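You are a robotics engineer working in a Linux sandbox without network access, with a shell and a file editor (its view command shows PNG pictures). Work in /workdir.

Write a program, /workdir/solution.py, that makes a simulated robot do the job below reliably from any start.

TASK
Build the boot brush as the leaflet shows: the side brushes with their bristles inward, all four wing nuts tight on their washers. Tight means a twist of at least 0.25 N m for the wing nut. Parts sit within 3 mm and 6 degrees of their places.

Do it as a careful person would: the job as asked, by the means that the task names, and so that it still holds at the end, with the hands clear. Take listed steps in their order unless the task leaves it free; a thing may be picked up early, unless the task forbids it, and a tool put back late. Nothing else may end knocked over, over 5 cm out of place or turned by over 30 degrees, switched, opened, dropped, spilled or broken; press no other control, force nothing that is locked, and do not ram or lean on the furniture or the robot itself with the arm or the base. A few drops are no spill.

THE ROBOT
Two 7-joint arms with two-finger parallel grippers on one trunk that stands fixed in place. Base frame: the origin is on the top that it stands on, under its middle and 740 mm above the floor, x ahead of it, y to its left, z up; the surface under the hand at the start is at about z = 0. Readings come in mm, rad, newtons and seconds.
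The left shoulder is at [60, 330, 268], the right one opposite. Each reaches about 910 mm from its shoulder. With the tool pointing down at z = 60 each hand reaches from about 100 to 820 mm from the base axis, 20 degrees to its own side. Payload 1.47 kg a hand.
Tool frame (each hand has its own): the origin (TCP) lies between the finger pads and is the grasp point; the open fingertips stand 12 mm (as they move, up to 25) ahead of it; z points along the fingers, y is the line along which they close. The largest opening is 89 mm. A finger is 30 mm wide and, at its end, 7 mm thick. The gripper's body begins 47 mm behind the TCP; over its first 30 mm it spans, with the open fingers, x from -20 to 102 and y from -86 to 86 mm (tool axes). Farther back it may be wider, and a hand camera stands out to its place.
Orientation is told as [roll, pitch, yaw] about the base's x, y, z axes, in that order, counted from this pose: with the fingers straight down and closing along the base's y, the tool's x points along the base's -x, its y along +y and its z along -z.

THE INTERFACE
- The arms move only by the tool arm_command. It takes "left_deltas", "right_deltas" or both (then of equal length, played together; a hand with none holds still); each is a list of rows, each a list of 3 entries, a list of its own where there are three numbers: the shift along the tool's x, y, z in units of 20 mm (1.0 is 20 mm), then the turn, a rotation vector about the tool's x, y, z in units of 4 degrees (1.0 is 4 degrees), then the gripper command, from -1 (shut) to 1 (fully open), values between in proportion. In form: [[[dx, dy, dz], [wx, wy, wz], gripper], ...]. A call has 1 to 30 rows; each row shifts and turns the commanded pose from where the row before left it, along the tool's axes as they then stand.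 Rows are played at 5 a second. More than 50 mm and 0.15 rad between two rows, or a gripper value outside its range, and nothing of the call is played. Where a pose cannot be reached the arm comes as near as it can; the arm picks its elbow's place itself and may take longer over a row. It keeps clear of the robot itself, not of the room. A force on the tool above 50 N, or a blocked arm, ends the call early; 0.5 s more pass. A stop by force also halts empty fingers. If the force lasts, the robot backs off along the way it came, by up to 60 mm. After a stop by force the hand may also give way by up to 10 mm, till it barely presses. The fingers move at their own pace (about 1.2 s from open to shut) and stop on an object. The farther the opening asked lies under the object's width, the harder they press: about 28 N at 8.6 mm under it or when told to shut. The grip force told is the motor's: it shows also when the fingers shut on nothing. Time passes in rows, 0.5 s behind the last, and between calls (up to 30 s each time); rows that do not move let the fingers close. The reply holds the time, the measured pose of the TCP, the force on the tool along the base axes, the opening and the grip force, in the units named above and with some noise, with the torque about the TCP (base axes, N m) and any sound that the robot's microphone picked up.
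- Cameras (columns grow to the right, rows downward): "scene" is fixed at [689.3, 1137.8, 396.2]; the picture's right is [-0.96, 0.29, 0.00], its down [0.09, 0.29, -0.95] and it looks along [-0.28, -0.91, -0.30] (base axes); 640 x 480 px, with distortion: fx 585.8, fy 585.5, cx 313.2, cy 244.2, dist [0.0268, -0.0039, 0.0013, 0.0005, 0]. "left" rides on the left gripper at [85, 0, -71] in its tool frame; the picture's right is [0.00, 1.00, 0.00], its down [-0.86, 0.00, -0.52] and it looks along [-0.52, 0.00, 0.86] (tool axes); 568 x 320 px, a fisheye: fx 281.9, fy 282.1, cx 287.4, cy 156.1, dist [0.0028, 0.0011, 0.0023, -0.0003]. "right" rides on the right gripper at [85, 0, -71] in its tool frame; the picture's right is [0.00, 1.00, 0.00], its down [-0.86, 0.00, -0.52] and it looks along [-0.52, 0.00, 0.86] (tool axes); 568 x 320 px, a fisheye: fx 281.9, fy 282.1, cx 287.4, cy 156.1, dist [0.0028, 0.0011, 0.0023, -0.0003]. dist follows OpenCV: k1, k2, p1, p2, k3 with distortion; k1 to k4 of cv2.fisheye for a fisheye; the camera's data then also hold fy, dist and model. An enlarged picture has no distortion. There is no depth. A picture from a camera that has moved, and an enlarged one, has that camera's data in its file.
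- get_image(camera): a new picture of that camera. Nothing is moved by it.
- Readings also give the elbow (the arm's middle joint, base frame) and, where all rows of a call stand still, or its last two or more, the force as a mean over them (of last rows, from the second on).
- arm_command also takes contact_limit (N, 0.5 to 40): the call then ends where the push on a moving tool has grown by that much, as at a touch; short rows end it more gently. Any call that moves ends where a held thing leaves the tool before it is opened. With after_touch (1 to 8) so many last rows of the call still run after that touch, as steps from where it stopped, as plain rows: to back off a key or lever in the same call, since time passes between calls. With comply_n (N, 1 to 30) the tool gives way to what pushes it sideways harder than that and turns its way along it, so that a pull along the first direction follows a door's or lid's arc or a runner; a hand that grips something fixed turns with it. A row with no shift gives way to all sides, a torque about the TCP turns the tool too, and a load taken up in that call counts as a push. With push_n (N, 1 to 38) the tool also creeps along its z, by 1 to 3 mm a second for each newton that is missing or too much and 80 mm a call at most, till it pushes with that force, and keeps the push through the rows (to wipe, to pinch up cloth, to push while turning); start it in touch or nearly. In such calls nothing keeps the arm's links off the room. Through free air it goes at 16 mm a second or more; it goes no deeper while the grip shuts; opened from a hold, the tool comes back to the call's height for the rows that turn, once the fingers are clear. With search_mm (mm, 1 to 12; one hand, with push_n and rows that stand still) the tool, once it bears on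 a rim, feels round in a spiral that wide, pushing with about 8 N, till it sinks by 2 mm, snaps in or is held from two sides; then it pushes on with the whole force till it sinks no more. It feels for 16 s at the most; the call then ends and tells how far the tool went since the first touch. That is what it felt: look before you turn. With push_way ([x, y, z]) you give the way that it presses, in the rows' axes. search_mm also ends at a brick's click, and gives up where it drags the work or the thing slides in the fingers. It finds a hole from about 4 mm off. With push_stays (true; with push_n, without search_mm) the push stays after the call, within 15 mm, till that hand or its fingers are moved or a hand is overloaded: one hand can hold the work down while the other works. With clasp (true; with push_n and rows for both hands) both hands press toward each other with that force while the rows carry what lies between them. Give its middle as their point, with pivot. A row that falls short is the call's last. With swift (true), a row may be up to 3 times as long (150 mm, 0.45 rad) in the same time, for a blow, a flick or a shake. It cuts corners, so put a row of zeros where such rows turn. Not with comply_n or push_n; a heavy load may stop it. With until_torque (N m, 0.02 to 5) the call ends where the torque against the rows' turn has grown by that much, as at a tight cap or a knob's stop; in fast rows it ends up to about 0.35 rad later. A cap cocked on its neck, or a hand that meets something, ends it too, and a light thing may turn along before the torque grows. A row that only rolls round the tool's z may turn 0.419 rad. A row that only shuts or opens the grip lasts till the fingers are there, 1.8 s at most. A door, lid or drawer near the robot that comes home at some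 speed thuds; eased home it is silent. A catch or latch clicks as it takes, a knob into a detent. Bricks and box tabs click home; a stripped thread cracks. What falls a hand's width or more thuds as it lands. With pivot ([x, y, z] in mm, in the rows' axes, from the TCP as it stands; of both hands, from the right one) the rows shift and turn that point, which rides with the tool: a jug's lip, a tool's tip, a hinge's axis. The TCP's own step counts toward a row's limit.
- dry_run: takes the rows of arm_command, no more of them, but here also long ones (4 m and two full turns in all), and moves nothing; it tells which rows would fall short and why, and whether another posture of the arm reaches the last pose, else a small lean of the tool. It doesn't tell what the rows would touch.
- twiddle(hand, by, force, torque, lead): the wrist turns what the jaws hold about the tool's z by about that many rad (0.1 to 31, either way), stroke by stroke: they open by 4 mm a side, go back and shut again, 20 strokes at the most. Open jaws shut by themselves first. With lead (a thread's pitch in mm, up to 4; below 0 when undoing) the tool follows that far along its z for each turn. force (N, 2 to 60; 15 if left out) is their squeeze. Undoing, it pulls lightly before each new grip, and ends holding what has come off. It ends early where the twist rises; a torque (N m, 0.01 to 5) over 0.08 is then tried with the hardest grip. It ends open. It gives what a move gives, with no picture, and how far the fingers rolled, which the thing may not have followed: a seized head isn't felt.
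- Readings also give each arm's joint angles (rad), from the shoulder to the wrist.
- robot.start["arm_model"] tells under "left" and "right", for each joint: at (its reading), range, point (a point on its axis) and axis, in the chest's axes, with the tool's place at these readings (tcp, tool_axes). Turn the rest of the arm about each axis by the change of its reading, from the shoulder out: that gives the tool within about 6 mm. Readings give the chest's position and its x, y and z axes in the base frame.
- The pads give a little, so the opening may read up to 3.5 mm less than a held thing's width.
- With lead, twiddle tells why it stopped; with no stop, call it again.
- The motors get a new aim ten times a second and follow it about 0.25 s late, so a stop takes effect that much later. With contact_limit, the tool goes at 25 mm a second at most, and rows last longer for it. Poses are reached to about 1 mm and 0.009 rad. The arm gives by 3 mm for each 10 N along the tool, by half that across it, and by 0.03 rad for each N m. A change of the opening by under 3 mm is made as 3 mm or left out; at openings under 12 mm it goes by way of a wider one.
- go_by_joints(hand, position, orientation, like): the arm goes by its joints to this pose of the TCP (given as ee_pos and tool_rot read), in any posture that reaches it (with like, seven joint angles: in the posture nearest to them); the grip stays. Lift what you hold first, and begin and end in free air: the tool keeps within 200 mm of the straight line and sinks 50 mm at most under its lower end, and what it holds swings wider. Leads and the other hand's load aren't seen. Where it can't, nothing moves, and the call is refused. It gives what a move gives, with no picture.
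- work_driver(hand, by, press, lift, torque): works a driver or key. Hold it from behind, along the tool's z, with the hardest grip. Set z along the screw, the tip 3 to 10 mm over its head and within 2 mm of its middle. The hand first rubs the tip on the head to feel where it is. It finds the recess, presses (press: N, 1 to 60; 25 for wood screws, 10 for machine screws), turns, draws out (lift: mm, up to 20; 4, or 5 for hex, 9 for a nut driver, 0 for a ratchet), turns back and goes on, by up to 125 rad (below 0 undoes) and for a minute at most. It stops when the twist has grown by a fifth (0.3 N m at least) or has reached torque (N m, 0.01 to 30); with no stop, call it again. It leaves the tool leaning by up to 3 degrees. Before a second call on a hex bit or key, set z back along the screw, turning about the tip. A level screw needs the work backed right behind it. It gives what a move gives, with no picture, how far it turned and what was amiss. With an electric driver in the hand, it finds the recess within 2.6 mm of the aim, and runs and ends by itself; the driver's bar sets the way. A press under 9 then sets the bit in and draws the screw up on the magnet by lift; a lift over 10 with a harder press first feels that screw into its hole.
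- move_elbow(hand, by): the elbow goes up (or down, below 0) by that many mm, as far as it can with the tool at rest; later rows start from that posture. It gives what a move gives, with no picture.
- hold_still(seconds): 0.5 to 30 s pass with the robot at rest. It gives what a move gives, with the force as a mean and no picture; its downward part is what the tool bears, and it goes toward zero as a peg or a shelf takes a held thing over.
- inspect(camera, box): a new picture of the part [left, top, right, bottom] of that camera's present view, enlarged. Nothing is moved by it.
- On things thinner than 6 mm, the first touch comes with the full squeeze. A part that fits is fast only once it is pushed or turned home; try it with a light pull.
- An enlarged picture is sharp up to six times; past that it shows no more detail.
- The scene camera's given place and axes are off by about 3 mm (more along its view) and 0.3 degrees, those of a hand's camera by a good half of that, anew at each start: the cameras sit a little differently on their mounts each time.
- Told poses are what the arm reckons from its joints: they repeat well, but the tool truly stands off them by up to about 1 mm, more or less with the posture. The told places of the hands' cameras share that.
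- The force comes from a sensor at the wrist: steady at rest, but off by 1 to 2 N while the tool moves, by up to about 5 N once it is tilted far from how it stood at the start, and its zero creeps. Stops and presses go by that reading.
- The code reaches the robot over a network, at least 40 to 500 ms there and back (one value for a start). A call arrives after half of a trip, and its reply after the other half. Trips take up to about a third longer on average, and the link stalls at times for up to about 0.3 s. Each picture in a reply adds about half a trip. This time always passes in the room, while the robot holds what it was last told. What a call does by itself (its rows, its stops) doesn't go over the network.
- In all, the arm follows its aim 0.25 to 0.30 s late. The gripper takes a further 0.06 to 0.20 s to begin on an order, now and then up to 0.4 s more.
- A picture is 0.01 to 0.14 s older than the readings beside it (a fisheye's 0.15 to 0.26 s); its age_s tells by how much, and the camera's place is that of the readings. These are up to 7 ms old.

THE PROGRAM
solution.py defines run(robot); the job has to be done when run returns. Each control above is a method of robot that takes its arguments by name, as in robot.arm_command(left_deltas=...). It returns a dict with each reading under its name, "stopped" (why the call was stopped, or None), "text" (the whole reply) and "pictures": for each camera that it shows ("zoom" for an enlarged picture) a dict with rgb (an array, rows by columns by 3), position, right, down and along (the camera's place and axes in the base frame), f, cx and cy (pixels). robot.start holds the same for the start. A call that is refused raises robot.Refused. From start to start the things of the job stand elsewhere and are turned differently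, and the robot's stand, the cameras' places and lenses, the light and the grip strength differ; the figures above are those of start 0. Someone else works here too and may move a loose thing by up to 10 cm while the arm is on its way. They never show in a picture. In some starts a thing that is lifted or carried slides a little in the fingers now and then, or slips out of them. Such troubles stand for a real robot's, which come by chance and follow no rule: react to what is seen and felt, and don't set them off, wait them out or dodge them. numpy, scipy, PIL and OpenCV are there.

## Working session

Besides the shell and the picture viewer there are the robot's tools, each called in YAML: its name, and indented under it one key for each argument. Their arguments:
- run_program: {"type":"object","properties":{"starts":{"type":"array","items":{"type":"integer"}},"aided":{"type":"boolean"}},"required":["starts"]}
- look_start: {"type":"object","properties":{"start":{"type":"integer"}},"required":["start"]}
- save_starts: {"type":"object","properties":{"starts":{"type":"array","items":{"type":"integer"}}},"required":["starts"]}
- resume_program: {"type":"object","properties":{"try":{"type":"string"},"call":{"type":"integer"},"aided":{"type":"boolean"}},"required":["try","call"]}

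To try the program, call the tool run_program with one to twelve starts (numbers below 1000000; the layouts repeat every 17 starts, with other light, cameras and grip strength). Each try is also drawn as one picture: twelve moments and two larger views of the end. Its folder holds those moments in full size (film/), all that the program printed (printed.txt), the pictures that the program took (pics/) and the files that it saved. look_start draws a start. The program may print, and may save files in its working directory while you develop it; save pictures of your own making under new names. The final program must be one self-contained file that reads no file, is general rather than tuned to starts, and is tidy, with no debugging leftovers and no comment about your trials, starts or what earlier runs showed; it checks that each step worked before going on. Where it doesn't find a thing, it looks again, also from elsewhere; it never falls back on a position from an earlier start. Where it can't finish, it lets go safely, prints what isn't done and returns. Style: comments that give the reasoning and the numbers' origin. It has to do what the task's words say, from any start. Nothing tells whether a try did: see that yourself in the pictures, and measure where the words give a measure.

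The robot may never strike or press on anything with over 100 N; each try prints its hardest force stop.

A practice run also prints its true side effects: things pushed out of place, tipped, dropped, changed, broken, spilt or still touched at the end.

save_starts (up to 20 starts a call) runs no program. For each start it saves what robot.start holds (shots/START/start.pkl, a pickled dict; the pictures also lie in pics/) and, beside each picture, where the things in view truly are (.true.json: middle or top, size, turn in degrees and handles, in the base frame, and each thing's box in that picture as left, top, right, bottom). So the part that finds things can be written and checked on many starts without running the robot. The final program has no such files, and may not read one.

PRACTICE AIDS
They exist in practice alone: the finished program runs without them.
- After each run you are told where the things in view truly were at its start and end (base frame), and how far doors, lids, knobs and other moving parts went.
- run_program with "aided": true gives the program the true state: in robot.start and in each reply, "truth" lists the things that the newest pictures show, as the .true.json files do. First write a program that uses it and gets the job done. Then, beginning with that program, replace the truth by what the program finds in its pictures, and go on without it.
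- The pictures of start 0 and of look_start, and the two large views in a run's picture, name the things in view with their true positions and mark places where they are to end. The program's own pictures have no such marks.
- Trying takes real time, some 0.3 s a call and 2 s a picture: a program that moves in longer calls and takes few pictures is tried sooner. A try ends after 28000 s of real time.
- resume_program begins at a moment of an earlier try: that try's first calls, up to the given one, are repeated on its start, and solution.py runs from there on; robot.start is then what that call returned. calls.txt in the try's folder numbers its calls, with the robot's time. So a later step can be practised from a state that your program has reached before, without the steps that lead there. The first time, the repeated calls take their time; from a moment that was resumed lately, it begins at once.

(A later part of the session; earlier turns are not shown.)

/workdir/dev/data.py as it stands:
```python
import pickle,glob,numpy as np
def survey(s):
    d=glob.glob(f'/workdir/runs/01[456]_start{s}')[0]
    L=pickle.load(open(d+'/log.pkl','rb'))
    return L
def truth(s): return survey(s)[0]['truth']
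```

```bash
cd /workdir; cat dev/src/p4_arm.py dev/src/p6_nut.py
```

```text
# --------------------------------------------------------------------------
# The arms
# --------------------------------------------------------------------------

TRAVEL_Z = 245.0        # of the TCP: the bottom of a carried side brush clears the studs by 75 mm
GUARD_Z = 190.0         # below this the hand or its load could meet a stud, so it feels its way down
LANE = 360.0            # this far from its shoulder the hand can turn freely, clear of the robot and the leaflet
LANE_ENDS = 60.0        # to either side of straight ahead; beyond, the robot's own post and other arm are near
FOLDED = 240.0          # this far from its shoulder an idle hand waits
ROW_SHIFT, ROW_TURN = 40.0, 7.5                          # per row, a little under what a row may do
WRIST = 247.0, 76.0     # the wrist lies this far behind the TCP, and beside the tool's axis
FULL_STRETCH = 635.0    # shoulder to wrist; the elbow is straight at 649
LEAST_RADIUS = 175.0    # nearer than this to the shoulder, the top of the hand meets the folded arm
LOWEST_WRIST = 175.0    # its housing then passes over the studs
EASY_JOINTS = (0, 0, 0, 1.8, 0, 1.3, 0)                  # rad: elbow up, the hand straight ahead and pointing down
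LIGHT_PUSH = 4.0        # twice as much tilts a washer in the fingers
WRIST_STOP = 25.0       # the last joint ends where the camera faces the shoulder; keep this far from there


def steps_to(start, goal, stride=ROW_SHIFT, twist=ROW_TURN):
    """The poses of a straight move, one per row."""
    distance, angle = apart(start, goal)
    count = int(max(1, np.ceil(distance / stride), np.ceil(angle / twist)))
    turn = rotation_of(inverse(start) @ goal)
    path = []
    for share in np.arange(1, count + 1) / count:
        step = start @ pose(turn=turn * share)
        step[:3, 3] = start[:3, 3] + (goal[:3, 3] - start[:3, 3]) * share
        path.append(step)
    return path


def is_steep(tool):
    """Whether the hand is tilted by more than 35 degrees."""
    return -tool[2, 2] < np.cos(np.radians(35))


def raised(tool, by):
    return upright(0, 0, by) @ tool


def at_height(tool, z):
    return raised(tool, z - tool[2, 3])


class Arm:
    """One arm.  Rows are steps from the commanded pose, so that pose is kept here as the aim."""

    def __init__(self, robot, side):
        self.robot, self.side = robot, side
        self.shoulder = np.add(robot.start["arm_model"][side]["point"][0], robot.start["chest position"])
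        self.read(robot.start)
        self.aim, self.asked = self.tool, self.opening
        self.lane = LANE
        self.table = None                                 # the table's colour in this hand's camera
        self.mount = np.zeros(6)                          # how the camera sits off its told place

    def read(self, reply):
        def reading(name):
            return np.array(reply[f"{self.side}_{name}"], float)

        self.tool = pose(reading("ee_pos"), Rotation.from_euler("xyz", reading("tool_rot")).as_rotvec(degrees=True))
        self.tool = self.tool @ DOWN
        self.opening, self.force, self.torque = float(reading("opening")), reading("wrist_force"), reading("torque")
        self.joints = reading("joint angles")

    # -- what the arm can do

    def bearing(self, position):
        return np.degrees(np.arctan2(*(np.asarray(position)[1::-1] - self.shoulder[1::-1])))

    def wind(self, tool):
        """How far the wrist is wound from its stop, 0 to 360."""
        return (heading(tool) - self.bearing(tool[:3, 3])) % 360

    def radius(self, position):
        return np.linalg.norm(position[:2] - self.shoulder[:2])

    def wrist(self, tool):
        """Where the wrist is: it lies on the side of the tool that faces the shoulder."""
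        side = carry(inverse(tool), self.shoulder)[:2]
        return carry(tool, (*side * WRIST[1] / np.linalg.norm(side), -WRIST[0]))

    def stretch(self, tool):
        return np.linalg.norm(self.wrist(tool) - self.shoulder)

    def spread(self, tool):
        """The level distance from the shoulder to the top of the hand."""
        return self.radius(carry(tool, (0, 0, -WRIST[0])))

    def suits(self, tool):
        """Whether the pose is within the arm's easy range.  Fingers in line with the forearm would flip the wrist."""
        if is_steep(tool) and self.radius(tool[:3, 3] + tool[:3, 2]) - self.radius(tool[:3, 3]) > 0.3:
            return False
        return (WRIST_STOP <= self.wind(tool) <= 360 - WRIST_STOP and self.spread(tool) > LEAST_RADIUS
                and self.stretch(tool) < FULL_STRETCH and self.wrist(tool)[2] > LOWEST_WRIST)

    def at_radius(self, tool, radius):
        """The pose, moved level toward the shoulder or away from it."""
        outward = tool[:2, 3] - self.shoulder[:2]
        return upright(*outward * (radius / np.linalg.norm(outward) - 1)) @ tool

    def drawn_in(self, tool):
        """The pose, moved toward the shoulder until it is in reach."""
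        while self.stretch(tool) >= FULL_STRETCH and self.radius(tool[:3, 3]) > self.lane:
            tool = self.at_radius(tool, self.radius(tool[:3, 3]) - 4)
        return tool

    def in_lane(self, bearing, z, wind, lean=(0, 0, 0)):
        """The hand's pose in the lane round the shoulder; lean is its rotation from pointing straight down."""
        position = carry(upright(*self.shoulder[:2], z, bearing), (self.lane, 0, 0))
        return pose(position, (0, 0, bearing + wind)) @ pose(turn=lean) @ DOWN

    def onto_lane(self, tool):
        """The nearest pose in the lane, with the wrist wound the same and without a steep tilt."""
        tool = hand_pose(tool[:3, 3], heading(tool)) if is_steep(tool) else tool
        bearing, shoulder = self.bearing(tool[:3, 3]), upright(*self.shoulder[:2])
        excess = bearing - np.clip(bearing, -LANE_ENDS, LANE_ENDS)
        return shoulder @ upright(0, 0, 0, -excess) @ inverse(shoulder) @ self.at_radius(tool, self.lane)

    def swing(self, start, goal):
        """The poses of a move along the lane, in which the wrist turns the way round that avoids its stop."""
        first, last = (np.array([self.bearing(end[:3, 3]), end[2, 3], self.wind(end),
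                                 *rotation_of(upright(0, 0, 0, -heading(end)) @ end @ DOWN)]) for end in (start, goal))
        change = last - first
        change[0] = wrapped(change[0])
        distance = np.hypot(np.radians(change[0]) * self.lane, change[1])
        angle = np.hypot(change[0] + change[2], np.linalg.norm(change[3:]))
        count = int(max(1, np.ceil(distance / ROW_SHIFT), np.ceil(angle / ROW_TURN)))
        return [self.in_lane(*step[:3], step[3:]) for step in np.linspace(first, first + change, count + 1)[1:]]

    def route(self, start, goal):
        """Up to the travel height, into the lane, along it, out of it, and down."""
        leave, arrive = (self.drawn_in(at_height(end, max(TRAVEL_Z, end[2, 3]))) for end in (start, goal))
        joined, left = self.onto_lane(leave), self.onto_lane(arrive)
        return (steps_to(start, leave) + steps_to(leave, joined) + self.swing(joined, left)
                + steps_to(left, arrive) + steps_to(arrive, goal))

    def rows(self, path):
        moves = [inverse(a) @ b for a, b in zip([self.aim, *path], path)]
        grip = float(np.clip(2 * self.asked / FULL_OPENING - 1, -1, 1))
        return [[(move[:3, 3] / 20).tolist(), (rotation_of(move) / 4).tolist(), grip] for move in moves]

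    def can_follow(self, path):
        """Asks the robot, which also knows its own body, whether it could follow the path."""
        picks = np.unique(np.linspace(0, len(path) - 1, 30).round().astype(int))
        try:
            reply = self.robot.dry_run(**{f"{self.side}_deltas": self.rows([path[i] for i in picks])})
        except self.robot.Refused:                        # more than it will look ahead
            return False
        return "fall short" not in reply["text"]

    # -- moving

    def play(self, path, **options):
        """Plays the poses as rows; returns why the robot stopped early, or None."""
        for first in range(0, len(path), 30):
            part = path[first:first + 30]
            reply = self.robot.arm_command(**{f"{self.side}_deltas": self.rows(part)}, **options)
            self.read(reply)
            self.aim = part[-1]
            distance, angle = apart(self.aim, self.tool)
            if reply["stopped"]:
                self.aim = self.tool                      # the robot goes on from where it came to
                return reply["stopped"]
            if distance > 15 or angle > 5 or ("out of reach" in reply["text"] and distance > 2.5):
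                self.aim = self.tool
                raise Setback(f"the {self.side} arm fell short of its aim")
        return None

    def follow(self, path, **options):
        """A move through free air, with a row at rest to let the arm arrive."""
        stopped = self.play(path + path[-1:], **options)
        if stopped:
            raise Setback(f"the arm {stopped}")

    def go(self, goal):
        """A move to anywhere, above the things on the table."""
        path = self.route(self.aim, goal)
        last_high = max(index for index, step in enumerate(path) if step[2, 3] > GUARD_Z)
        self.follow(path[:last_high + 1])
        # Rows go along the tool's axes, so a slight lean adds up on a long way.
        if apart(self.aim, self.tool)[0] > 2:
            self.aim = self.tool
        if last_high + 1 < len(path):
            self.follow(steps_to(self.aim, goal, 10), contact_limit=5)

    def fold_away(self):
        """Draws the hand in before its shoulder, camera to the outside.  It feels its way, as a wall may be near."""
        self.lane = FOLDED
        self.follow(self.route(self.aim, self.in_lane(0, 400, 270 if self.side == "left" else 90)), contact_limit=10)

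    def untwist(self):
        """The arm picks its own posture.  If that has drifted far, it is brought back to elbow up and wrist unflipped."""
        if np.abs(self.joints - EASY_JOINTS)[[0, 2, 4]].max() < 1.9:
            return
        home, high = self.in_lane(0, 400, 180), at_height(self.onto_lane(self.aim), 400)
        for path in (self.route(self.aim, home), self.route(self.aim, high), steps_to(self.aim, at_height(self.aim, 400))):
            if self.can_follow(path):
                self.follow(path)
                break
        try:
            reply = self.robot.go_by_joints(hand=self.side, position=home[:3, 3].tolist(), like=list(EASY_JOINTS),
                                            orientation=Rotation.from_matrix((home @ DOWN)[:3, :3]).as_euler("xyz").tolist())
        except self.robot.Refused:
            return
        self.read(reply)
        self.aim = self.tool if reply["stopped"] else home

    def shift(self, goal, stride=ROW_SHIFT):
        self.follow(steps_to(self.aim, goal, stride))

    def rise(self, z=TRAVEL_Z):
        if self.aim[2, 3] < z - 1:
            self.shift(self.drawn_in(at_height(self.aim, z)))

    def settle(self, goal):
        """Goes to a pose nearby and trims the aim by what the readings still lack.

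        The joints stick by about half a mm, so a full correction would only hunt to and fro.
        """
        self.shift(goal)
        for _ in range(2):
            lack = inverse(self.tool) @ goal
            if np.linalg.norm(lack[:3, 3]) < 0.6 and np.linalg.norm(rotation_of(lack)) < 0.25:
                break
            self.shift(self.aim @ pose(0.7 * lack[:3, 3], 0.7 * rotation_of(lack)))

    def sink(self, depth, limit, stride=5.0):
        """Goes straight down until something resists with that force; tells whether something did."""
        goal = raised(self.aim, -depth)
        return self.play(steps_to(self.aim, goal, stride) + [goal], contact_limit=limit) is not None

    def reach_down(self, goal, gap):
        """Lowers the open fingers round a part.  The aim is trimmed that far above the goal, before they pass its top."""
        touched = self.sink(self.aim[2, 3] - goal[2, 3] - gap, 4)
        if not touched:
            self.settle(raised(goal, gap))
            touched = self.sink(gap, 4)
        if touched and self.tool[2, 3] > goal[2, 3] + 1.5:
            raise Setback("the fingers met something on their way down")
        if touched:                                       # the table
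            self.shift(raised(self.aim, 0.7))

    def hold(self, goal):
        """A small step and a rest, after which the force and torque read are steady means."""
        return self.play([goal] * 3)

    def wiggle(self, radius):
        """Rubs the held part once round a small circle, under the push that it has."""
        ring = [upright(*point) @ self.aim for point in circle(0, 0, 0, radius, 10)]
        self.play(ring + [ring[0], self.aim], contact_limit=8)
        self.hold(self.aim)

    def ease(self, depth, unloaded):
        """Creeps down under a light push and gives way to what pushes sideways; tells whether it got that deep.

        So the bevels of pin and hole lead a part in from 2 mm off, without tilting it in the fingers.
        Where it stands on a flat edge, nothing leads it, and it is wiggled.
        unloaded: the force and torque that were read with the part hanging free.
        """
        goal, heights, radii = self.tool[2, 3] - depth, [], [1.2, 1.7, 2.2]
        for _ in range(50):
            heights.append(self.tool[2, 3])
            if heights[-1] <= goal:
                return True
            if len(heights) > 4 and heights[-5] - heights[-1] < 0.4:
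                if not radii:
                    break
                self.wiggle(radii.pop(0))
                heights = heights[-1:]
            force, torque = self.force - unloaded[0], self.torque - unloaded[1]
            # The arm gives by 0.3 mm per N along the tool, 0.15 across it and 1.7 degrees per N m.
            shift = np.clip((0.25 * force[0], 0.25 * force[1], 0.3 * (force[2] - LIGHT_PUSH)), -1.2, 1.2)
            here = upright(*self.aim[:3, 3])
            self.hold(here @ upright(*shift, np.clip(1.7 * torque[2], -0.4, 0.4)) @ inverse(here) @ self.aim)
        return False

    def grip(self, opening):
        self.asked = float(np.clip(opening, 0, FULL_OPENING))
        return self.play([self.aim])

    def rest(self, seconds=0.6):
        """Stands still, after which the force and torque are steady means."""
        self.read(self.robot.hold_still(seconds=seconds))

    # -- looking

    def hand(self):
        return Thing(hand_shape(int(np.clip(round(self.opening), 0, 89))), self.tool)

    def viewpoint(self, target, distance, wind, tilt):
        """The hand's pose from which the camera looks at the target from that far."""
        tool = hand_pose(target, 0)
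        for _ in range(4):
            tool = hand_pose((0, 0, 0), self.bearing(tool[:3, 3]) + wind, tilt)
            tool[:3, 3] = target - carry(tool @ CAMERA, (0, 0, distance))
        return tool

    def look(self):
        """A picture of the largest square in view that the gripper's body stays out of."""
        picture = self.robot.inspect(camera=self.side, box=[135, 0, 439, 304])["pictures"]["zoom"]
        if self.table is None:
            self.table = table_colour(picture["rgb"])
        return View(picture, self.hand(), self.table, self.mount)


# --------------------------------------------------------------------------
# Turning a wing nut down
# --------------------------------------------------------------------------

PITCH = 1.25            # M8
THREAD_AT = 124.0       # a nut slides this far down its stud before the thread takes
FIRST_WIND, LAST_WIND = 325.0, 45.0                      # the wrist's range; screwing on unwinds it
WINGS_CLEAR = 52.0      # the opening at which the fingers pass round the 40 mm wings
HUB_HOLD = 2.5 + fingertip(18)                           # the TCP over a nut's underside, with the pads on its hub
TIGHT = 0.48            # N m, well over the 0.25 asked; the pads are forced open from about 0.8 on


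class Screwing:
    """Turns one nut with the wrist, half a turn at a time, after which the wings lie as before.

    The hand holds the nut by its hub, on its stud.
    """

    def __init__(self, arm):
        self.arm, self.axis, self.z = arm, arm.tool[:2, 3], arm.tool[2, 3]

    def travel_left(self):
        return max(self.z - HUB_HOLD - NUT_AT, 0)

    def room(self):
        """How far the wrist can still turn."""
        return self.arm.wind(self.arm.aim) - LAST_WIND

    def turn(self, angle, per_row, **options):
        """Turns about the stud, clockwise from above if the angle is positive, and follows the thread down."""
        count = int(np.ceil(abs(angle) / per_row))
        drop = min(max(angle, 0) / 360 * PITCH, self.travel_left())
        self.z -= drop
        centre = upright(*self.arm.aim[:2, 3])
        return self.arm.play([centre @ upright(0, 0, -drop * share, -angle * share) @ inverse(centre) @ self.arm.aim
                              for share in np.arange(1, count + 1) / count], **options)

    def stroke(self, angle):
        """One stroke; tells whether the nut has met its washer.  A stop comes 0.3 s late, so the last are slow."""
        stopped = self.turn(angle, 20 if self.travel_left() > 2 else 6, until_torque=0.25)
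        self.axis = (self.axis + self.arm.tool[:2, 3]) / 2            # the stud draws the hand toward its true axis
        return stopped or self.arm.torque[2] > 0.15

    def regrip(self):
        """Lets go, winds back by half a turn and takes the hub again."""
        arm = self.arm
        arm.grip(WINGS_CLEAR)
        if self.turn(-180, 22.5):
            raise Setback("the hand caught on the wing nut")
        lack = np.append(self.axis, self.z) - arm.tool[:3, 3]
        arm.shift(hand_pose(arm.aim[:3, 3] + 0.6 * lack, heading(arm.aim)))
        self.close()

    def close(self):
        self.arm.grip(0)
        if not 15 < self.arm.opening < 26:
            raise Setback("the fingers did not close on the wing nut's hub")

    def tighten(self):
        """Turns on in small steps; tells whether the twist got to TIGHT.

        It grows by 0.02 N m a degree.  Under load single readings scatter by 0.1 N m, so six are averaged.
        """
        twists = [0.0] * 6
        while self.room() > -15:
            self.turn(2 if max(twists) > 0.1 else 4, 2)
            twists.append(self.arm.torque[2])
            self.arm.hold(self.arm.aim)
            twists.append(self.arm.torque[2])
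            if np.mean(twists[-6:]) > TIGHT:
                return True
        return False

    def run(self):
        self.close()
        self.arm.play([raised(self.arm.aim, -1.2)])       # the thread takes under the light push that this makes
        for _ in range(22):                               # the nut seats after a little over six turns
            if self.stroke(max(self.room(), 1)) and self.tighten():
                return
            self.regrip()
        raise Setback("the wing nut does not get tight")
```

```bash
cd /workdir; cat dev/src/p7_job.py
```

```text
# --------------------------------------------------------------------------
# The job
# --------------------------------------------------------------------------

# Where the camera looks down for the parts, in the base's frame: first around it, then farther out.
NEAR_STATIONS = ((260, 40), (260, -120), (0, 0), (-260, -120), (-260, 40))
FAR_STATIONS = ((-200, 170), (-420, 80), (-420, -120), (0, -150), (420, -120), (420, 80), (200, 200), (0, 200))
SPARE_TRIES = 14        # in each step


class Job:
    """The arm nearer to the work does all of it.  The other one is folded away, as the two would be in each other's way."""

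    def __init__(self, robot):
        arms = [Arm(robot, "left"), Arm(robot, "right")]
        self.middle = np.mean([arm.tool[:3, 3] for arm in arms], axis=0) * (1, 1, 0)          # of the work, roughly
        self.arm, self.idle = sorted(arms, key=lambda arm: arm.radius(self.middle))
        self.bench = Bench()
        self.held = None                                  # the part in the hand, in the tool's frame
        self.width = None                                 # the opening at which it is held
        self.taken_from = None                            # where it stood
        self.failed = []                                  # pairs of pick and place that did not work
        self.tight = 0                                    # wing nuts

    # -- looking around

    def look_at(self, target, distance=450, wind=180, tilt=LOOK_DOWN):
        """A view of the target, from about the side asked; None if the arm gets to no such place."""
        arm, target = self.arm, np.array(target, float)
        for swing, lean in itertools.product((0, -30, 30, -60, 60, -100, 100), (tilt, 15, 0)):
            goal = arm.viewpoint(target, distance, wind + swing, lean)
            if (arm.suits(goal) and clearance(goal, FULL_OPENING, self.bench.room) > 20
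                    and arm.can_follow(arm.route(arm.aim, goal))):
                arm.go(goal)
                return arm.look()
        return None

    def locate_base(self):
        """Looks down on the middle of the work, then on places around it."""
        bench = self.bench
        for dx, dy in ((0, 0), (-120, 0), (0, -120), (120, 0), (0, 120), (-200, -200), (200, 200), (200, -200), (-200, 200)):
            view = self.look_at(self.middle + (dx, dy, 0), 480)
            # The base looks the same either way round: its frame stays as it was, at first with x to the left.
            base = view and find_base(view, bench.built, heading(bench.base.pose) if bench.base else 90)
            if base:
                bench.base, self.middle = base, base.pose[:3, 3]
                return view
        raise Setback("the base is nowhere to be seen")

    def calibrate(self):
        """Finds how the camera sits on the hand, from five sides of the base."""
        for _ in range(3):
            self.locate_base()
            centre = carry(self.bench.base.pose, (0, 0, PLATE_TOP))
            views = [self.look_at(centre, *stand) for stand in ((430, 180), (360, 95), (325, 40, 0), (325, 200, 0), (360, 265))]
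            views = [view for view in views if view]
            mount, base, share = calibrate(self.bench.base, views, [])
            if len(views) >= 3 and share > 0.8:
                self.arm.mount, self.bench.base = mount, base
                return views
        raise Setback("the camera's views of the base do not agree")

    def review(self, spot, distance=450):
        """Looks down on a spot of the table and takes in what is there now."""
        view = self.look_at(spot, distance)
        if view:
            self.bench.note(view)

    def knows_of(self, kind, count):
        return len(self.bench.of_kind(kind)) + len(self.bench.fallen(kind)) >= count

    def search(self, stations, steps=None, wind=180):
        """Looks down on the stations; with steps, only until all their parts are known."""
        views = []
        for station in stations:
            if steps and all(self.knows_of(kind, len(seats)) for kind, seats in steps):
                break
            view = self.look_at(carry(self.bench.base.pose, (*station, 0)), wind=wind)
            if view:
                self.bench.note(view)
                views.append(view)
        return views

    def survey(self):
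        self.arm.rise(350)
        self.idle.rise(350)
        self.idle.fold_away()
        self.bench.map_room(self.calibrate() + self.search(NEAR_STATIONS) + self.search(FAR_STATIONS, STEPS))

    # -- one part

    def choose(self, kind, ends):
        """The best pair of a pick and one of the places that the arm can do with one grasp."""
        def doubted(stop):
            """What has failed is next tried in another way, if there is a good one."""
            gaps = [apart(stop.tool, other.tool) for pair in self.failed for other in pair]
            return stop._replace(worth=stop.worth - sum(2 + 4 * (angle < 40) for distance, angle in gaps if distance < 50))

        arm = self.arm
        starts, ends = list(map(doubted, picks(self.bench, arm, kind))), list(map(doubted, ends))
        for _ in range(80):
            pick, place = best_pair(starts, ends) or (None, None)
            if not pick:
                break
            there = arm.route(arm.aim, lookout(pick.tool, pick.grasp)) + [pick.tool]
            if not arm.can_follow(arm.route(arm.aim, place.tool)):
                ends = [stop for stop in ends if stop is not place]
            elif not arm.can_follow(there) or not arm.can_follow(there + arm.route(pick.tool, place.tool)):
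                starts = [stop for stop in starts if stop is not pick]
            else:
                self.failed.append((pick, place))         # until it has worked
                return pick, place
        self.bench.loose = [thing for thing in self.bench.loose if thing.kind is not kind]    # to be sought anew
        raise Setback(f"no {kind.name} is in sight and in reach")

    def take(self, pick):
        """Looks at the part from close by, grips it and lifts it."""
        arm, grasp, kind = self.arm, pick.grasp, pick.target.kind
        arm.go(lookout(pick.tool, grasp))
        self.bench.note(arm.look())
        known = next((thing for thing in self.bench.loose if thing.kind.name == kind.name
                      and np.linalg.norm(thing.middle - pick.target.middle) < 15), None)
        if not known:
            raise Setback(f"the {kind.name} is no longer where it was")
        turn = heading(pick.target.pose) + pick.turn - heading(known.pose)
        swing = wrapped(turn, kind.symmetry) if kind.symmetry else 0
        if abs(swing) > 30 or known.kind.pitch != kind.pitch:
            raise Setback(f"the {kind.name} lies otherwise than was thought")
        part = known.pose @ upright(0, 0, 0, turn - swing)
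        tool = part @ grasp.tool
        if clearance(tool, grasp.width + PICK_ROOM, self.bench.obstacles(known.middle, but=known)) < 0:
            raise Setback(f"there is no room for the fingers at the {kind.name}")

        arm.asked = grasp.width + PICK_ROOM
        arm.shift(raised(tool, LOOK_ABOVE - 10))
        arm.reach_down(tool, kind.height + 35 - tool[2, 3])           # the fingertips are then 10 mm over the part
        arm.grip(0)
        if abs(arm.opening - grasp.width) > 3.5:
            raise Setback(f"the fingers did not close on the {kind.name}")
        # Closing has centred and squared the part.  It still stands on the table, which gives its height.
        in_hand = inverse(grasp.tool)
        in_hand[[0, 2], 3] = (inverse(arm.tool) @ part)[[0, 2], 3]
        held = Thing(known.kind, in_hand)
        self.held = held if kind.pitch else self.in_hand(held, arm.look(), self.bench.things(but=known))
        self.width = grasp.width
        self.taken_from = self.held.on(arm.tool).pose
        self.bench.loose.remove(known)
        arm.shift(raised(arm.aim, 60), 15)

    @staticmethod
    def in_hand(held, view, neighbours=()):
        """How the view shows a part in the hand that was last known to lie there as held.

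        neighbours: what may hide some of it, while it still stands on the table.
        A picture tells its height to 2 mm only, so the known height is kept unless the part has slid.
        """
        kind, before = held.kind, held.on(view.hand.pose)
        turn = 0.7 if kind.symmetry else 0
        if kind.radius < 50:                              # seen aslant: sliding would show as a shift along x
            part, share = fit(before, view, neighbours, (2, 0.7, 0, 0, 0, turn), 4)
            shifted = apart(before.pose, part.pose)[0] > 1
            if not neighbours and (shifted or share < 0.85):
                slid, found = fit(before, view, [], (3, 0.7, 3, 0, 4, turn), 10)
                if shifted or found > share + 0.1:
                    part, share = slid, found
        else:
            part, share = fit(before, view, neighbours, (3, 0.7, 2, 0.7, 2, turn), 8)
            if abs(part.pose[2, 3] - before.pose[2, 3] - 1) < 2:          # blur makes it seem 1 mm nearer
                part.pose[2, 3] = before.pose[2, 3]
        if share < 0.55:                                  # a background of its own colour swallows up to 0.4 of its edges
            raise Setback(f"the {kind.name} is not seen in the hand as it was taken")
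        return part.on(inverse(view.hand.pose))

    def check_grip(self):
        if abs(self.arm.opening - self.width) > 3.5:
            raise Setback(f"the {self.held.kind.name} has slipped in the fingers")

    def sight(self, place):
        """From one picture: how the part lies in the hand, and where its seat is."""
        arm, bench, kind = self.arm, self.bench, self.held.kind
        view = arm.look()
        self.held = self.in_hand(self.held, view)
        part = self.held.on(arm.tool)
        base, share = fit(bench.base, view, [part], (1, 1, 0, 0, 0, 0.3), 4, bench.built)
        seat = base.pose @ place.target
        if share > 0.6 and kind.radius < 50:
            stud, found = fit(Thing(STUD, at_height(seat, 0)), view, [part, *bench.assembly()[1:]], (1.5, 1.5, 0, 0, 0, 0), 4)
            if found > 0.75:                              # unless the part hides it
                seat, share = at_height(stud.pose, seat[2, 3]), found
        if share < 0.75:
            raise Setback("the base is not where it was")
        return seat @ upright(0, 0, 0, place.turn)

    def held_height(self):
        """The height of the held part's underside."""
        return self.held.on(self.arm.tool).pose[2, 3]

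    def lower(self, edges, rest):
        """Lowers the held part to the height rest, creeping past the edges on its way; tells whether it got there."""
        arm = self.arm
        home = rest + min((edges[0] - rest) / 2, 12)      # a part that has slid in the fingers seems up to 7 mm too high
        arm.hold(arm.aim)
        unloaded = arm.force, arm.torque
        for edge in edges:
            if self.held_height() > edge + 6:
                arm.sink(self.held_height() - edge - 3, 4)
            if not arm.ease(self.held_height() - edge + 4, unloaded):
                return False
        for _ in range(5):
            caught = arm.sink(self.held_height() - rest - 3, 8) and self.held_height() > home
            if not caught or not arm.ease(3, unloaded):
                break
        arm.sink(min(self.held_height() - rest, 5) + (0 if self.held.kind is SPACER else 2.5), 3, 0.8)
        return self.held_height() < home

    def lift_off(self, z):
        """Draws the held part off again; tells whether that worked.

        A wedged part rights itself while the fingers are open, and may then slide down to its seat.
        """
        arm = self.arm
        for _ in range(3):
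            if not arm.sink(self.held_height() - z, 10, 2):
                return True
            arm.grip(self.width + RELEASE_ROOM)
            try:
                self.held = self.in_hand(self.held, arm.look())
            except Setback:
                break
            arm.grip(0)
        return False

    def insert(self, place):
        """Puts the held part over its pins or studs: where it is seen to fit, or failing that a little beside it."""
        arm, kind = self.arm, self.held.kind
        entry = PIN_TOP if kind in (SOLE, SCRAPER) else STUD_TOP
        rest = THREAD_AT if kind is NUT else release_height(kind, place.grasp, place.target)

        def holding_at(seat, z):
            return at_height(seat, z) @ inverse(self.held.pose)

        self.check_grip()
        arm.go(holding_at(self.bench.base.pose @ place.target @ upright(0, 0, 0, place.turn), entry + HOVER))
        for miss in ((0, 0), (0, 0), (2.5, 0), (-2.5, 0), (0, 2), (0, -2)):
            self.check_grip()
            seat = self.sight(place) @ upright(*miss)
            arm.shift(holding_at(seat, entry + 12))
            arm.settle(holding_at(seat, entry + 3))
            if self.lower((entry, STUD_LEDGE) if kind is SIDE else (entry,), rest):
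                return
            if abs(self.held_height() - entry) < 6:       # it stood on top, which tells its true height in the hand
                self.held.pose = inverse(arm.tool) @ at_height(self.held.on(arm.tool).pose, entry)
            if not self.lift_off(entry + HOVER):
                return                                    # the look at its seat will tell
        raise Setback(f"the {kind.name} does not go onto its seat")

    def let_go(self, opening):
        arm = self.arm
        arm.grip(opening)
        self.held = None
        arm.shift(raised(arm.aim, 70), 15)
        arm.grip(FULL_OPENING)

    def seen_at(self, part):
        """Looks for the part near its pose in the base's frame; returns it as seen, or None."""
        arm, bench = self.arm, self.bench
        others = [other for other in bench.built if other is not part]
        for wind in (None, 180, 90, 270):                 # first from where the hand is
            view = self.look_at(part.on(bench.base.pose).middle, 260, wind, 0) if wind else arm.look()
            if view:
                base = fit(bench.base, view, [part.on(bench.base.pose)], (1, 1, 0, 0, 0, 0.3), 4, others)[0]
                seen = on_seat(part.on(base.pose), view, [other.on(base.pose) for other in others])
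                if seen:
                    return seen.on(inverse(base.pose))
        return None

    def take_on_stud(self, nut):
        """Brings the open fingers round a nut that is on its stud."""
        arm, where = self.arm, nut.on(self.bench.base.pose).pose
        tools = [hand_pose(where[:3, 3] + (0, 0, HUB_HOLD), heading(where) + turn) for turn in (0, 180)]
        tool = min(tools, key=lambda tool: abs(arm.wind(tool) - 235))
        arm.asked = WINGS_CLEAR
        arm.go(raised(tool, 60))
        arm.reach_down(tool, 30)

    def screw_down(self, nut, in_hand):
        """Tightens a nut that is on its stud, and sees that it has come down to its washer."""
        self.held = None
        self.bench.built.append(nut)
        for _ in range(4):
            tight = False
            try:
                if in_hand:
                    Screwing(self.arm).run()
                    tight = True
            except Setback as setback:
                print(f"Trying again: {setback}.")
            self.let_go(WINGS_CLEAR)
            seen = self.seen_at(nut)
            if not seen:
                self.bench.built.remove(nut)
                raise Setback("the wing nut is not on its stud")
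            if tight and seen.pose[2, 3] < NUT_AT + 3:
                self.tight += 1
                return
            self.take_on_stud(seen)
            in_hand = True
        raise Setback("a wing nut cannot be tightened")

    def fit_one(self, kind, seats):
        """Puts one part on one of the seats."""
        pick, place = self.choose(kind, places(self.bench, self.arm, kind, seats))
        self.take(pick)
        self.insert(place)
        self.failed.pop()
        part = Thing(kind, place.target)
        if kind is NUT:
            self.screw_down(part, in_hand=screws_on(pick.grasp))
        else:
            self.let_go(pick.grasp.width + RELEASE_ROOM)
            if not self.seen_at(part):
                raise Setback(f"the {kind.name} is not in its place")
            self.bench.built.append(part)

    # -- mishaps

    def set_down(self, tool):
        """Lowers the held part onto the table by feel, with the hand near this pose."""
        self.arm.go(raised(tool, 60))
        self.arm.sink(50, 4)
        self.arm.sink(14, 3, 1)

    def stand_up(self, kind):
        """Takes a fallen part to a free spot and sets it on its foot, or lays it there so that this can be done next."""
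        pick, place = self.choose(kind, clearings(self.bench, self.arm, kind))
        self.take(pick)
        self.check_grip()
        self.set_down(place.tool)
        self.let_go(pick.grasp.width + PICK_ROOM)
        self.arm.untwist()
        self.review(place.target, 300)

    def check_seats(self, kind, seats):
        """A part that is missing from the table may have dropped onto its seat."""
        for part in (Thing(kind, seat) for seat in seats):
            if not self.seen_at(part):
                continue
            if kind is NUT:
                self.screw_down(part, in_hand=False)
            else:
                self.bench.built.append(part)

    def free_hand(self):
        """Sets what the hand holds back where it stood, and lifts the open hand."""
        arm = self.arm
        arm.rest(1)                                       # fingers that have lost their part shut meanwhile
        if self.held and arm.opening > 2:
            self.set_down(self.taken_from @ inverse(self.held.pose))
            self.bench.loose.append(Thing(self.held.kind, self.taken_from))
        self.let_go(max(arm.asked, arm.opening + RELEASE_ROOM))

    # -- the whole job

    def free_seats(self, kind, seats):
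        return [seat for seat in seats if not any(part.kind is kind and part.pose is seat for part in self.bench.built)]

    def do_step(self, kind, seats):
        """One step of the leaflet.  After a setback the hand is freed and the table looked at anew."""
        bench, setbacks, troubled = self.bench, 0, False
        self.failed = []
        for _ in range(len(seats) + SPARE_TRIES):
            try:
                if troubled:
                    self.free_hand()
                self.arm.untwist()
                if troubled:
                    bench.note(self.locate_base())
                    if self.failed:
                        self.review(self.failed[-1][0].target.middle)
                    troubled = False
                free = self.free_seats(kind, seats)
                self.search(NEAR_STATIONS + FAR_STATIONS, [(kind, free)], (180, 180, 130, 230)[setbacks % 4])
                if not self.knows_of(kind, len(free)):
                    self.check_seats(kind, free)
                free = self.free_seats(kind, seats)
                if not free:
                    return
                if bench.fallen(kind) and not bench.of_kind(kind):
                    self.stand_up(bench.fallen(kind)[0].kind)
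                else:
                    self.fit_one(kind, free)
            except Setback as setback:
                print(f"Trying again: {setback}.")
                setbacks, troubled, bench.upset = setbacks + 1, True, True
        raise Setback(f"too many tries at a {kind.name} have failed")

    def build(self):
        self.survey()
        for kind, seats in STEPS:
            self.do_step(kind, seats)

    def withdraw(self):
        """Leaves the hand empty and clear of the work."""
        if self.held or self.arm.aim[2, 3] < GUARD_Z:
            self.free_hand()
        self.arm.go(self.arm.in_lane(self.arm.bearing(self.middle), 350, 180))

    def left_to_do(self):
        tasks = [(len(self.free_seats(kind, seats)), f"{kind.name} to fit") for kind, seats in STEPS]
        tasks.append((len(STUDS) - self.tight, "wing nut to tighten"))
        return [f"{count} x {task}" for count, task in tasks if count]


def run(robot):
    job = Job(robot)
    for stage in (job.build, job.withdraw):
        try:
            stage()
        except (Setback, robot.Refused) as trouble:
            print(f"Stopped: {trouble}.")
    undone = job.left_to_do()
    print("Not done: " + ", ".join(undone) + "." if undone else "The boot brush is built and its wing nuts are tight.")
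```

```bash
cd /workdir/runs/037_start106; head -c 600 calls.txt; echo; grep -n "left the tool" calls.txt | head; wc -l calls.txt; ls pics | head -40; sed -n 70,130p calls.txt | cut -c1-200
```

```text
1 1.3 s arm_command
2 2.8 s arm_command
3 21.0 s arm_command
4 25.6 s arm_command
5 25.9 s dry_run
6 32.8 s arm_command
7 34.1 s arm_command
8 34.4 s inspect
9 35.2 s dry_run
10 37.6 s arm_command
11 37.9 s inspect
12 38.4 s dry_run
13 42.6 s arm_command
14 43.1 s inspect
15 43.5 s dry_run
16 48.0 s arm_command
17 48.3 s inspect
18 48.7 s dry_run
19 55.5 s arm_command
20 56.8 s arm_command
21 57.1 s inspect
22 57.6 s dry_run
23 61.4 s arm_command
24 61.7 s inspect
25 63.0 s dry_run
26 66.6 s arm_command
27 66.9 s inspect
28 67.9 s dry_run
29 71.5 s arm_command
30 71.8 s inspect
31 72.8 s dry_r
1112 calls.txt
000_left.json
000_left.png
000_right.json
000_right.png
000_scene.json
000_scene.png
010_zoom.json
010_zoom.png
013_zoom.json
013_zoom.png
017_zoom.json
017_zoom.png
021_zoom.json
021_zoom.png
027_zoom.json
027_zoom.png
031_zoom.json
031_zoom.png
035_zoom.json
035_zoom.png
038_zoom.json
038_zoom.png
042_zoom.json
042_zoom.png
046_zoom.json
046_zoom.png
050_zoom.json
050_zoom.png
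058_zoom.json
058_zoom.png
067_zoom.json
067_zoom.png
072_zoom.json
072_zoom.png
093_zoom.json
093_zoom.png
1001_zoom.json
1001_zoom.png
1004_zoom.json
1004_zoom.png
70 138.6 s arm_command
71 140.6 s arm_command
72 142.2 s arm_command
73 142.6 s inspect
74 143.2 s dry_run
75 143.5 s dry_run
76 143.8 s dry_run
77 147.4 s arm_command
78 151.1 s arm_command
79 151.4 s inspect
80 153.2 s arm_command
81 156.6 s arm_command
82 157.8 s arm_command
83 159.1 s arm_command
84 160.3 s arm_command
85 162.8 s arm_command
86 165.0 s arm_command
87 165.3 s inspect
88 167.3 s arm_command
89 170.7 s arm_command
90 172.5 s hold_still
91 173.8 s arm_command
92 175.8 s arm_command
93 178.1 s arm_command
94 178.4 s dry_run
95 181.7 s arm_command
96 182.0 s inspect
97 186.3 s dry_run
98 189.4 s arm_command
99 189.7 s inspect
100 191.6 s dry_run
101 194.0 s arm_command
102 194.3 s inspect
103 196.3 s dry_run
104 199.9 s arm_command
105 200.3 s inspect
106 202.6 s dry_run
107 206.0 s arm_command
108 206.3 s inspect
109 209.7 s dry_run
110 213.3 s arm_command
111 213.6 s inspect
112 217.8 s dry_run
113 220.6 s arm_command
114 220.9 s inspect
115 224.6 s dry_run
116 227.4 s arm_command
117 227.7 s inspect
118 230.5 s dry_run
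119 230.8 s dry_run
120 231.1 s dry_run
121 231.4 s dry_run
122 231.7 s dry_run
123 231.9 s dry_run
124 232.2 s dry_run
125 232.5 s dry_run
126 232.8 s dry_run
127 233.1 s dry_run
128 233.4 s dry_run
129 233.7 s dry_run
130 234.0 s dry_run
```

```bash
cd /workdir; cat dev/hooks.py dev/mk.sh dev/dv.py dev/show.py; ls dev; cat /tmp/sub.py; grep -h "left the tool" runs/0[23]*/printed.txt | cut -c1-110 | sort | uniq -c | sort -rn | head -30
```

```text
# ---- dev hooks
import pickle as _pk, traceback as _tb, time as _time, sys as _sys
np.set_printoptions(precision=2,suppress=True,linewidth=190)
LOG=[]; TAG=['']; _F=open('trace.txt','w'); _N=[0]; _T=[0.]; _TRUTH=[None]; _JOB=[None]; _J=[None]
def P(*a): print(f'[{_N[0]} {_T[0]:.0f}s]',*a,file=_F,flush=True)
_print=print
def print(*a,**k):
    _print(*a,**k)
    if 'file' not in k: P('PRINT',*a)
class _Rob:
    def __init__(s,r): s._r=r; s.start=r.start; s.Refused=r.Refused
    def __getattr__(s,n):
        f=getattr(s._r,n)
        def g(**k):
            r=f(**k); _N[0]+=1; _T[0]=r.get('time_s',_T[0])
            if 'left_joint angles' in r: _J[0]=np.array(r['left_joint angles'])
            if 'truth' in r: _TRUTH[0]=r['truth']
            extra=[l for l in r['text'].split('\n') if l and not l.startswith(('left_','right_','left joints','right joints','chest','time_s','stopped in'))]
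            if n=='arm_command' and (r['stopped'] or extra): P('   stop:',(r['stopped'] or '')[:70],extra)
            if n=='go_by_joints': P('   JOINTS',_J[0],r['stopped'],extra)
            if n=='dry_run' and 'fall short' in r['text']: P('   dry:',r['text'][:150])
            return r
        return g
def _kn(k): return k.name+(str(sum(FALLEN.values(),[]).index(k)) if k.pitch else '')
_View_init=View.__init__
def _vi(self,picture,hand,table,mount):
    _View_init(self,picture,hand,table,mount); self.n=len(LOG); j=_JOB[0]
    d={k:picture[k] for k in('f','cx','cy')}; d['png']=cv2.imencode('.png',picture['rgb'])[1]
    LOG.append(dict(picture=d,tool=hand.pose,opening=hand.kind.solids[4].corners[:,1].max()*-2,table=table,mount=np.array(mount),tag=_sys._getframe(2).f_code.co_name,call=_N[0],
        things=[(_kn(t.kind),t.pose) for t in j.bench.things()] if j and j.bench.base else [],held=(_kn(j.held.kind),j.held.pose.copy()) if j and j.held else None,truth=_TRUTH[0]))
View.__init__=_vi
def dump(): _pk.dump(LOG,open('log.pkl','wb'))
def _d(a,b): m=inverse(a)@b; return f'{m[:3,3]} {rotation_of(m)}'
_fit=fit
def fit(thing,view,others,spread,reach,riders=()):
    r=_fit(thing,view,others,spread,reach,riders); c=_sys._getframe(1).f_code.co_name
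    if c not in('on_table','<listcomp>'): P(f'  fit {c} #{view.n}',thing.kind.name,_d(thing.pose,r[0].pose),f'{r[1]:.2f}',np.round(look_alike(r[0],view,others),2))
    return r
def _wrap(cls,name,after=None,before=None):
    f=getattr(cls,name)
    def g(s,*a,**k):
        if before: before(s,*a,**k)
        r=f(s,*a,**k)
        if after: after(s,r,*a,**k)
        return r
    setattr(cls,name,g)
def _st(a): return f'at {a.tool[:3,3]} e {_d(a.aim,a.tool)} F {a.force} T {a.torque} op {a.opening}'
_wrap(Job,'__init__',lambda s,r,*a:_JOB.__setitem__(0,s))
def tilt_of(tool): return np.degrees(np.arcsin(tool[2, 0]))
_wrap(Job,'calibrate',lambda s,r:P('mount',s.arm.mount,len(r),'base',s.bench.base.pose[:2,3],round(heading(s.bench.base.pose),1)))
_wrap(Job,'survey',lambda s,r:P('survey',[(t.kind.name[:3],*t.pose[:2,3].round().astype(int).tolist(),round(t.score,2)) for t in s.bench.loose]))
_wrap(Job,'choose',lambda s,r,k,se:P('=====',k.name,'pick',r[0].tool[:3,3].round(),f'wind {s.arm.wind(r[0].tool):.0f} tilt {tilt_of(r[0].tool):.0f} worth {r[0].worth-5*r[0].target.score:.1f} g',r[0].grasp.tool[:3,3],r[0].grasp.cost,k.pitch,'seat',r[1].target[:2,3] if r[1].target.ndim>1 else r[1].target,f'wind {s.arm.wind(r[1].tool):.0f} worth {r[1].worth:.1f}'))
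_wrap(Arm,'sink',lambda s,r,*a:P('  sink',np.round(a,1),r,_st(s)))
_wrap(Arm,'hold',lambda s,r,g:P('    hold',_st(s)))
_wrap(Arm,'ease',lambda s,r,d,u:P('  ease',round(d,1),r),lambda s,d,u:P('  ease from'))
_wrap(Screwing,'regrip',lambda s,r:P('  regrip',_st(s.arm)))
_wrap(Job,'seen_at',lambda s,r,p:P('  seen_at',p.kind.name,r and _d(p.pose,r.pose)))
_wrap(Job,'locate_base',lambda s,r:P('  base',s.bench.base.pose[:2,3],round(heading(s.bench.base.pose),1)))
_wrap(Arm,'grip',lambda s,r,o:o==0 and P('  grip',s.opening,s.force))
_wrap(Arm,'settle',lambda s,r,g:P('  settled',_d(g,s.tool)))
_wrap(Job,'take',lambda s,r,p:P('  taken',s.held.pose[:3,3],_st(s.arm),'J',_J[0]))
_wrap(Screwing,'turn',lambda s,r,a,*b,**k:a>0 and P('  turn',round(a),round(s.arm.wind(s.arm.tool)),_st(s.arm)))
_wrap(Bench,'note',lambda s,r,v:s.upset and P(f'  note #{v.n}',[(_kn(t.kind)[:18],*t.pose[:2,3].round().astype(int).tolist(),round(t.score,2)) for t in s.loose if t.kind.pitch or t.score<.6]))
_run=run
def run(robot):
    t=_time.time()
    try: _run(_Rob(robot))
    except Exception: _print(_tb.format_exc()); P(_tb.format_exc())
    finally: P('END',_time.time()-t,_time.process_time()); dump()
_wrap(Arm,'wiggle',lambda s,r,a:P('  WIGGLE',a,_st(s)))
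#!/bin/bash
cd /workdir; cat dev/src/p*.py dev/hooks.py $1 > solution.py; python3 -m pyflakes solution.py 2>/dev/null; python3 -m py_compile solution.py
import sys,glob; sys.path.insert(0,'/workdir/dev')
exec(''.join(open(f).read() for f in sorted(glob.glob('/workdir/dev/src/p*.py'))))
from data import *
from mont import mont
np.set_printoptions(precision=2,suppress=True,linewidth=170)
def mkview(p,table,mount=np.zeros(6)):
    h=p['hand']; st=p['state']; T=np.eye(4); T[:3,:3]=Rotation.from_euler('xyz',st[h+'_tool_rot']).as_matrix()@np.diag([-1,1,-1]); T[:3,3]=st[h+'_ee_pos']
    v=View(p,Thing(hand_shape(max(0,round(st[h+'_opening']))),T),table,mount); v.rgb=p['rgb']; return v
KN={'boot brush base':BASE,'sole brush':SOLE,'mud scraper':SCRAPER,'side brush':SIDE,'green spacer':SPACER,'thick washer':WASHER,'wing nut':NUT}
def true_things(T):
    out=[]
    for t in T:
        k=KN[t['name']]; P=upright(*t['centre'][:2],t['foot_top_z'][0],t['yaw']+(90 if k in(SOLE,SCRAPER) else 0))
        if k is SIDE: P=P@upright(0,-14.5)
        out.append(Thing(k,P))
    return out
def draw(v,things,others=(),scale=1,hand=False):
    im=cv2.resize(v.rgb,None,fx=scale,fy=scale,interpolation=cv2.INTER_CUBIC).copy()
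    for t in things:
        P,_,c=model_edges(t,v,[o for o in others if o is not t])
        for q in v.project(carry(t.pose,P)): cv2.circle(im,tuple(((q+.5)*scale-.5).round().astype(int)),0 if scale<2 else 1,(255,0,255),-1)
    if hand:
        m=cv2.resize(v.covered([v.hand]).astype(np.uint8),None,fx=scale,fy=scale); cv2.drawContours(im,cv2.findContours(m,cv2.RETR_LIST,cv2.CHAIN_APPROX_NONE)[0],-1,(0,255,0),1)
    return im
KINDS={k.name:k for k in(BASE,*PARTS)}|{k.name+str(i):k for i,k in enumerate(sum(FALLEN.values(),[]))}
def lv(e,mount=None):
    if 'png' in e['picture']: e['picture']['rgb']=cv2.imdecode(e['picture']['png'],1)
    v=View(e['picture'],Thing(hand_shape(int(round(e['opening'])) if e['opening']>=0 else 88),e['tool']),e['table'],e['mount'] if mount is None else mount); v.rgb=e['picture']['rgb']; v.tag=e['tag']
    v.things=[Thing(KINDS[n],p) for n,p in e.get('things',[])]; v.held=e.get('held') and Thing(KINDS[e['held'][0]],e['tool']@e['held'][1]); return v
def loadlog(r): return pickle.load(open(f'/workdir/runs/{r}/log.pkl','rb'))
def bench_of(s):
    d=pickle.load(open('/workdir/dev/benches.pkl','rb'))[s]; B=Bench(); B.base=Thing(BASE,d['base']); B.room=d['room']; B.spots=d['spots']
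    for n,p,sc in d['loose']: t=Thing(KINDS[n],p); t.score=sc; B.loose.append(t)
    return B
def tilt_of(tool): return np.degrees(np.arcsin(tool[2, 0]))
exec(open('/workdir/dev/dv.py').read())
L=loadlog(sys.argv[1]); ims=[]; idx=eval(sys.argv[2]); nxt=len(sys.argv)>5
for i in idx:
    v=lv(L[i]); w=lv(L[min(i+1,len(L)-1)]) if nxt else v
    th=w.things+([v.held] if v.held else [])
    im=v.rgb.copy()
    for t in th:
        Pp,_,c=model_edges(t,v,[o for o in th if o is not t])
        for q in v.project(carry(t.pose,Pp)): cv2.circle(im,tuple(q.round().astype(int)),1 if t.kind is BASE else 0,(255,0,255) if t.kind is BASE else (255,255,0),-1)
    ims.append(im)
mont(ims,'/tmp/m.png',int(sys.argv[3]) if len(sys.argv)>3 else 3,int(sys.argv[4]) if len(sys.argv)>4 and int(sys.argv[4]) else None,[f"{i} {L[i]['tag']}" for i in idx])
benches.pkl
cal.pkl
crop.py
data.py
dv.py
geo.py
hooks.py
lib0.py
lib1.py
mk.sh
mkbench.py
mont.py
show.py
src
src_v1
src_v2
src_v3
src_v4
tamb.py
tempty.py
tfall.py
tins.py
tplan.py
tsurvey.py
x_fall.py
x_force.py
x_force2.py
x_reach.py
x_repeat.py
x_undo.py
def sub(f,a,b,n=1):
    p='/workdir/dev/src/'+f; s=open(p).read(); assert s.count(a)>=1,(f,a); assert n==0 or s.count(a)==n,(f,a,s.count(a)); open(p,'w').write(s.replace(a,b))
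def between(f,a,b,new):
    p='/workdir/dev/src/'+f; s=open(p).read(); i=s.index(a); j=s.index(b,i) if b else len(s); open(p,'w').write(s[:i]+new+s[j:])
     13 Trying again: the arm stopped in row 5 (left hand): the held thing left the tool; the commanded pose is now th
      5 Trying again: the arm stopped in row 6 (left hand): the held thing left the tool; the commanded pose is now th
      5 Trying again: the arm stopped in row 4 (left hand): the held thing left the tool; the commanded pose is now th
      3 Trying again: the left arm stopped: stopped in row 5 (left hand): the held thing left the tool; the commanded 
      2 Trying again: the arm stopped in row 13 (left hand): the held thing left the tool; the commanded pose is now t
      1 spacer the arm stopped in row 7 (left hand): the held thing left the tool; the commanded pose is now the measu
      1 ['wing nut', ['nut6'], 'the arm stopped in row 7 (left hand): the held thing left the tool; the commanded pose
      1 Trying again: the arm stopped in row 9 (left hand): the held thing left the tool; the commanded pose is now th
      1 Trying again: the arm stopped in row 3 (left hand): the held thing left the tool; the commanded pose is now th
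      1 Trying again: the arm stopped in row 14 (left hand): the held thing left the tool; the commanded pose is now t
```

```bash
cd /workdir/runs/037_start106; ls pics/*zoom.png | sort -t/ -k2 -n | head -45 | tr '\n' ' '; cat pics/010_zoom.json; cat ../../dev/mont.py; cat ../../dev/x_fall.py; cd ..; grep -c "left the tool" 0[123]*/printed.txt | grep -v ":0"
```

```text
pics/010_zoom.png pics/013_zoom.png pics/017_zoom.png pics/021_zoom.png pics/027_zoom.png pics/031_zoom.png pics/035_zoom.png pics/038_zoom.png pics/042_zoom.png pics/046_zoom.png pics/050_zoom.png pics/058_zoom.png pics/067_zoom.png pics/072_zoom.png pics/093_zoom.png pics/100_zoom.png pics/109_zoom.png pics/120_zoom.png pics/123_zoom.png pics/127_zoom.png pics/130_zoom.png pics/134_zoom.png pics/138_zoom.png pics/141_zoom.png pics/145_zoom.png pics/163_zoom.png pics/166_zoom.png pics/170_zoom.png pics/173_zoom.png pics/177_zoom.png pics/180_zoom.png pics/184_zoom.png pics/185_zoom.png pics/188_zoom.png pics/191_zoom.png pics/196_zoom.png pics/203_zoom.png pics/207_zoom.png pics/210_zoom.png pics/213_zoom.png pics/217_zoom.png pics/220_zoom.png pics/224_zoom.png pics/227_zoom.png pics/249_zoom.png {"position": [445.1, 241.2, 481.1], "right": [-0.2247, -0.9745, 0.0011], "down": [-0.9745, 0.2247, -0.0028], "along": [0.0024, -0.0017, -1.0], "f": 419.1, "cx": 284.8, "cy": 293.3, "age_s": 0.191}import sys,pickle,numpy as np,cv2
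def mont(ims,out,cols=3,size=None,labels=None):
    if size: ims=[cv2.resize(i,None,fx=size/max(i.shape[:2]),fy=size/max(i.shape[:2]),interpolation=cv2.INTER_AREA) for i in ims]
    h=max(i.shape[0] for i in ims); w=max(i.shape[1] for i in ims); cols=min(cols,len(ims))
    W=np.zeros((h*((len(ims)+cols-1)//cols),w*cols,3),np.uint8)
    for k,i in enumerate(ims):
        if i.ndim==2: i=np.dstack([i]*3)
        i=np.ascontiguousarray(np.clip(i,0,255).astype(np.uint8))
        if labels is not None: cv2.putText(i,str(labels[k]),(3,14),0,.5,(255,255,0),1)
        W[h*(k//cols):h*(k//cols)+i.shape[0],w*(k%cols):w*(k%cols)+i.shape[1]]=i
    cv2.imwrite(out,W[...,::-1])
if __name__=='__main__':
    L=pickle.load(open(sys.argv[1]+'/log.pkl','rb')); idx=eval(sys.argv[2]) if len(sys.argv)>2 else range(len(L))
    mont([L[i]['rgb'] for i in idx],'/tmp/m.png',int(sys.argv[3]) if len(sys.argv)>3 else 3,int(sys.argv[4]) if len(sys.argv)>4 else None,[f"{i} {L[i]['tag']}" for i in idx])
def _b(s):
    s.survey(); a=s.arm; B=s.bench; rng=np.random.default_rng(int(abs(a.tool[0,3])*10)); out=[]
    seats=dict(STEPS)
    for kind in (NUT,SPACER,NUT,NUT,SPACER,NUT):
        try:
            pick,place=s.choose(kind,places(B,a,kind,seats[kind])); s.take(pick); n=len(B.of_kind(kind))+1; ok=False
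            for _ in range(300):
                spot=B.spots[rng.integers(len(B.spots))] if _%3 else s.taken_from[:3,3]*(1,1,0)
                g=hand_pose(spot+(0,0,rng.uniform(48,65)),rng.uniform(0,360),rng.choice([58,66]))
                if abs(a.bearing(spot))<75 and a.suits(g) and clearance(g,50,B.obstacles(spot,within=330))>15 and a.can_follow(a.route(a.aim,g)): ok=True; break
            if not ok: raise Setback('no drop pose')
            a.go(g); s.let_go(50); B.upset=True; res=[kind.name]; a.untwist()
            v=s.look_at(spot,380); v and B.note(v)
            for _ in range(5):
                s.search(NEAR_STATIONS,[(kind,[0]*n)])
                f=B.fallen(kind); res.append([_kn(t.kind)[-4:] for t in f] or len(B.of_kind(kind))-n)
                if not f: break
                try: s.stand_up(f[0].kind)
                except Setback as e: res.append(str(e)); s.free_hand(); a.untwist()
            _print(res); P('RESULT',res)
        except Setback as e: _print(kind.name,e); s.free_hand(); a.untwist()
Job.build=_b
023_start22/printed.txt:1
023_start25/printed.txt:1
023_start26/printed.txt:1
027_start31/printed.txt:1
027_start36/printed.txt:2
027_start40/printed.txt:1
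027_start44/printed.txt:1
030_start11/printed.txt:1
030_start16/printed.txt:1
031_start49/printed.txt:1
031_start52/printed.txt:3
032_start51/printed.txt:1
032_start54/printed.txt:1
032_start59/printed.txt:4
032_start66/printed.txt:3
036_start49/printed.txt:2
037_start100/printed.txt:3
037_start101/printed.txt:2
037_start102/printed.txt:2
037_start106/printed.txt:1
```

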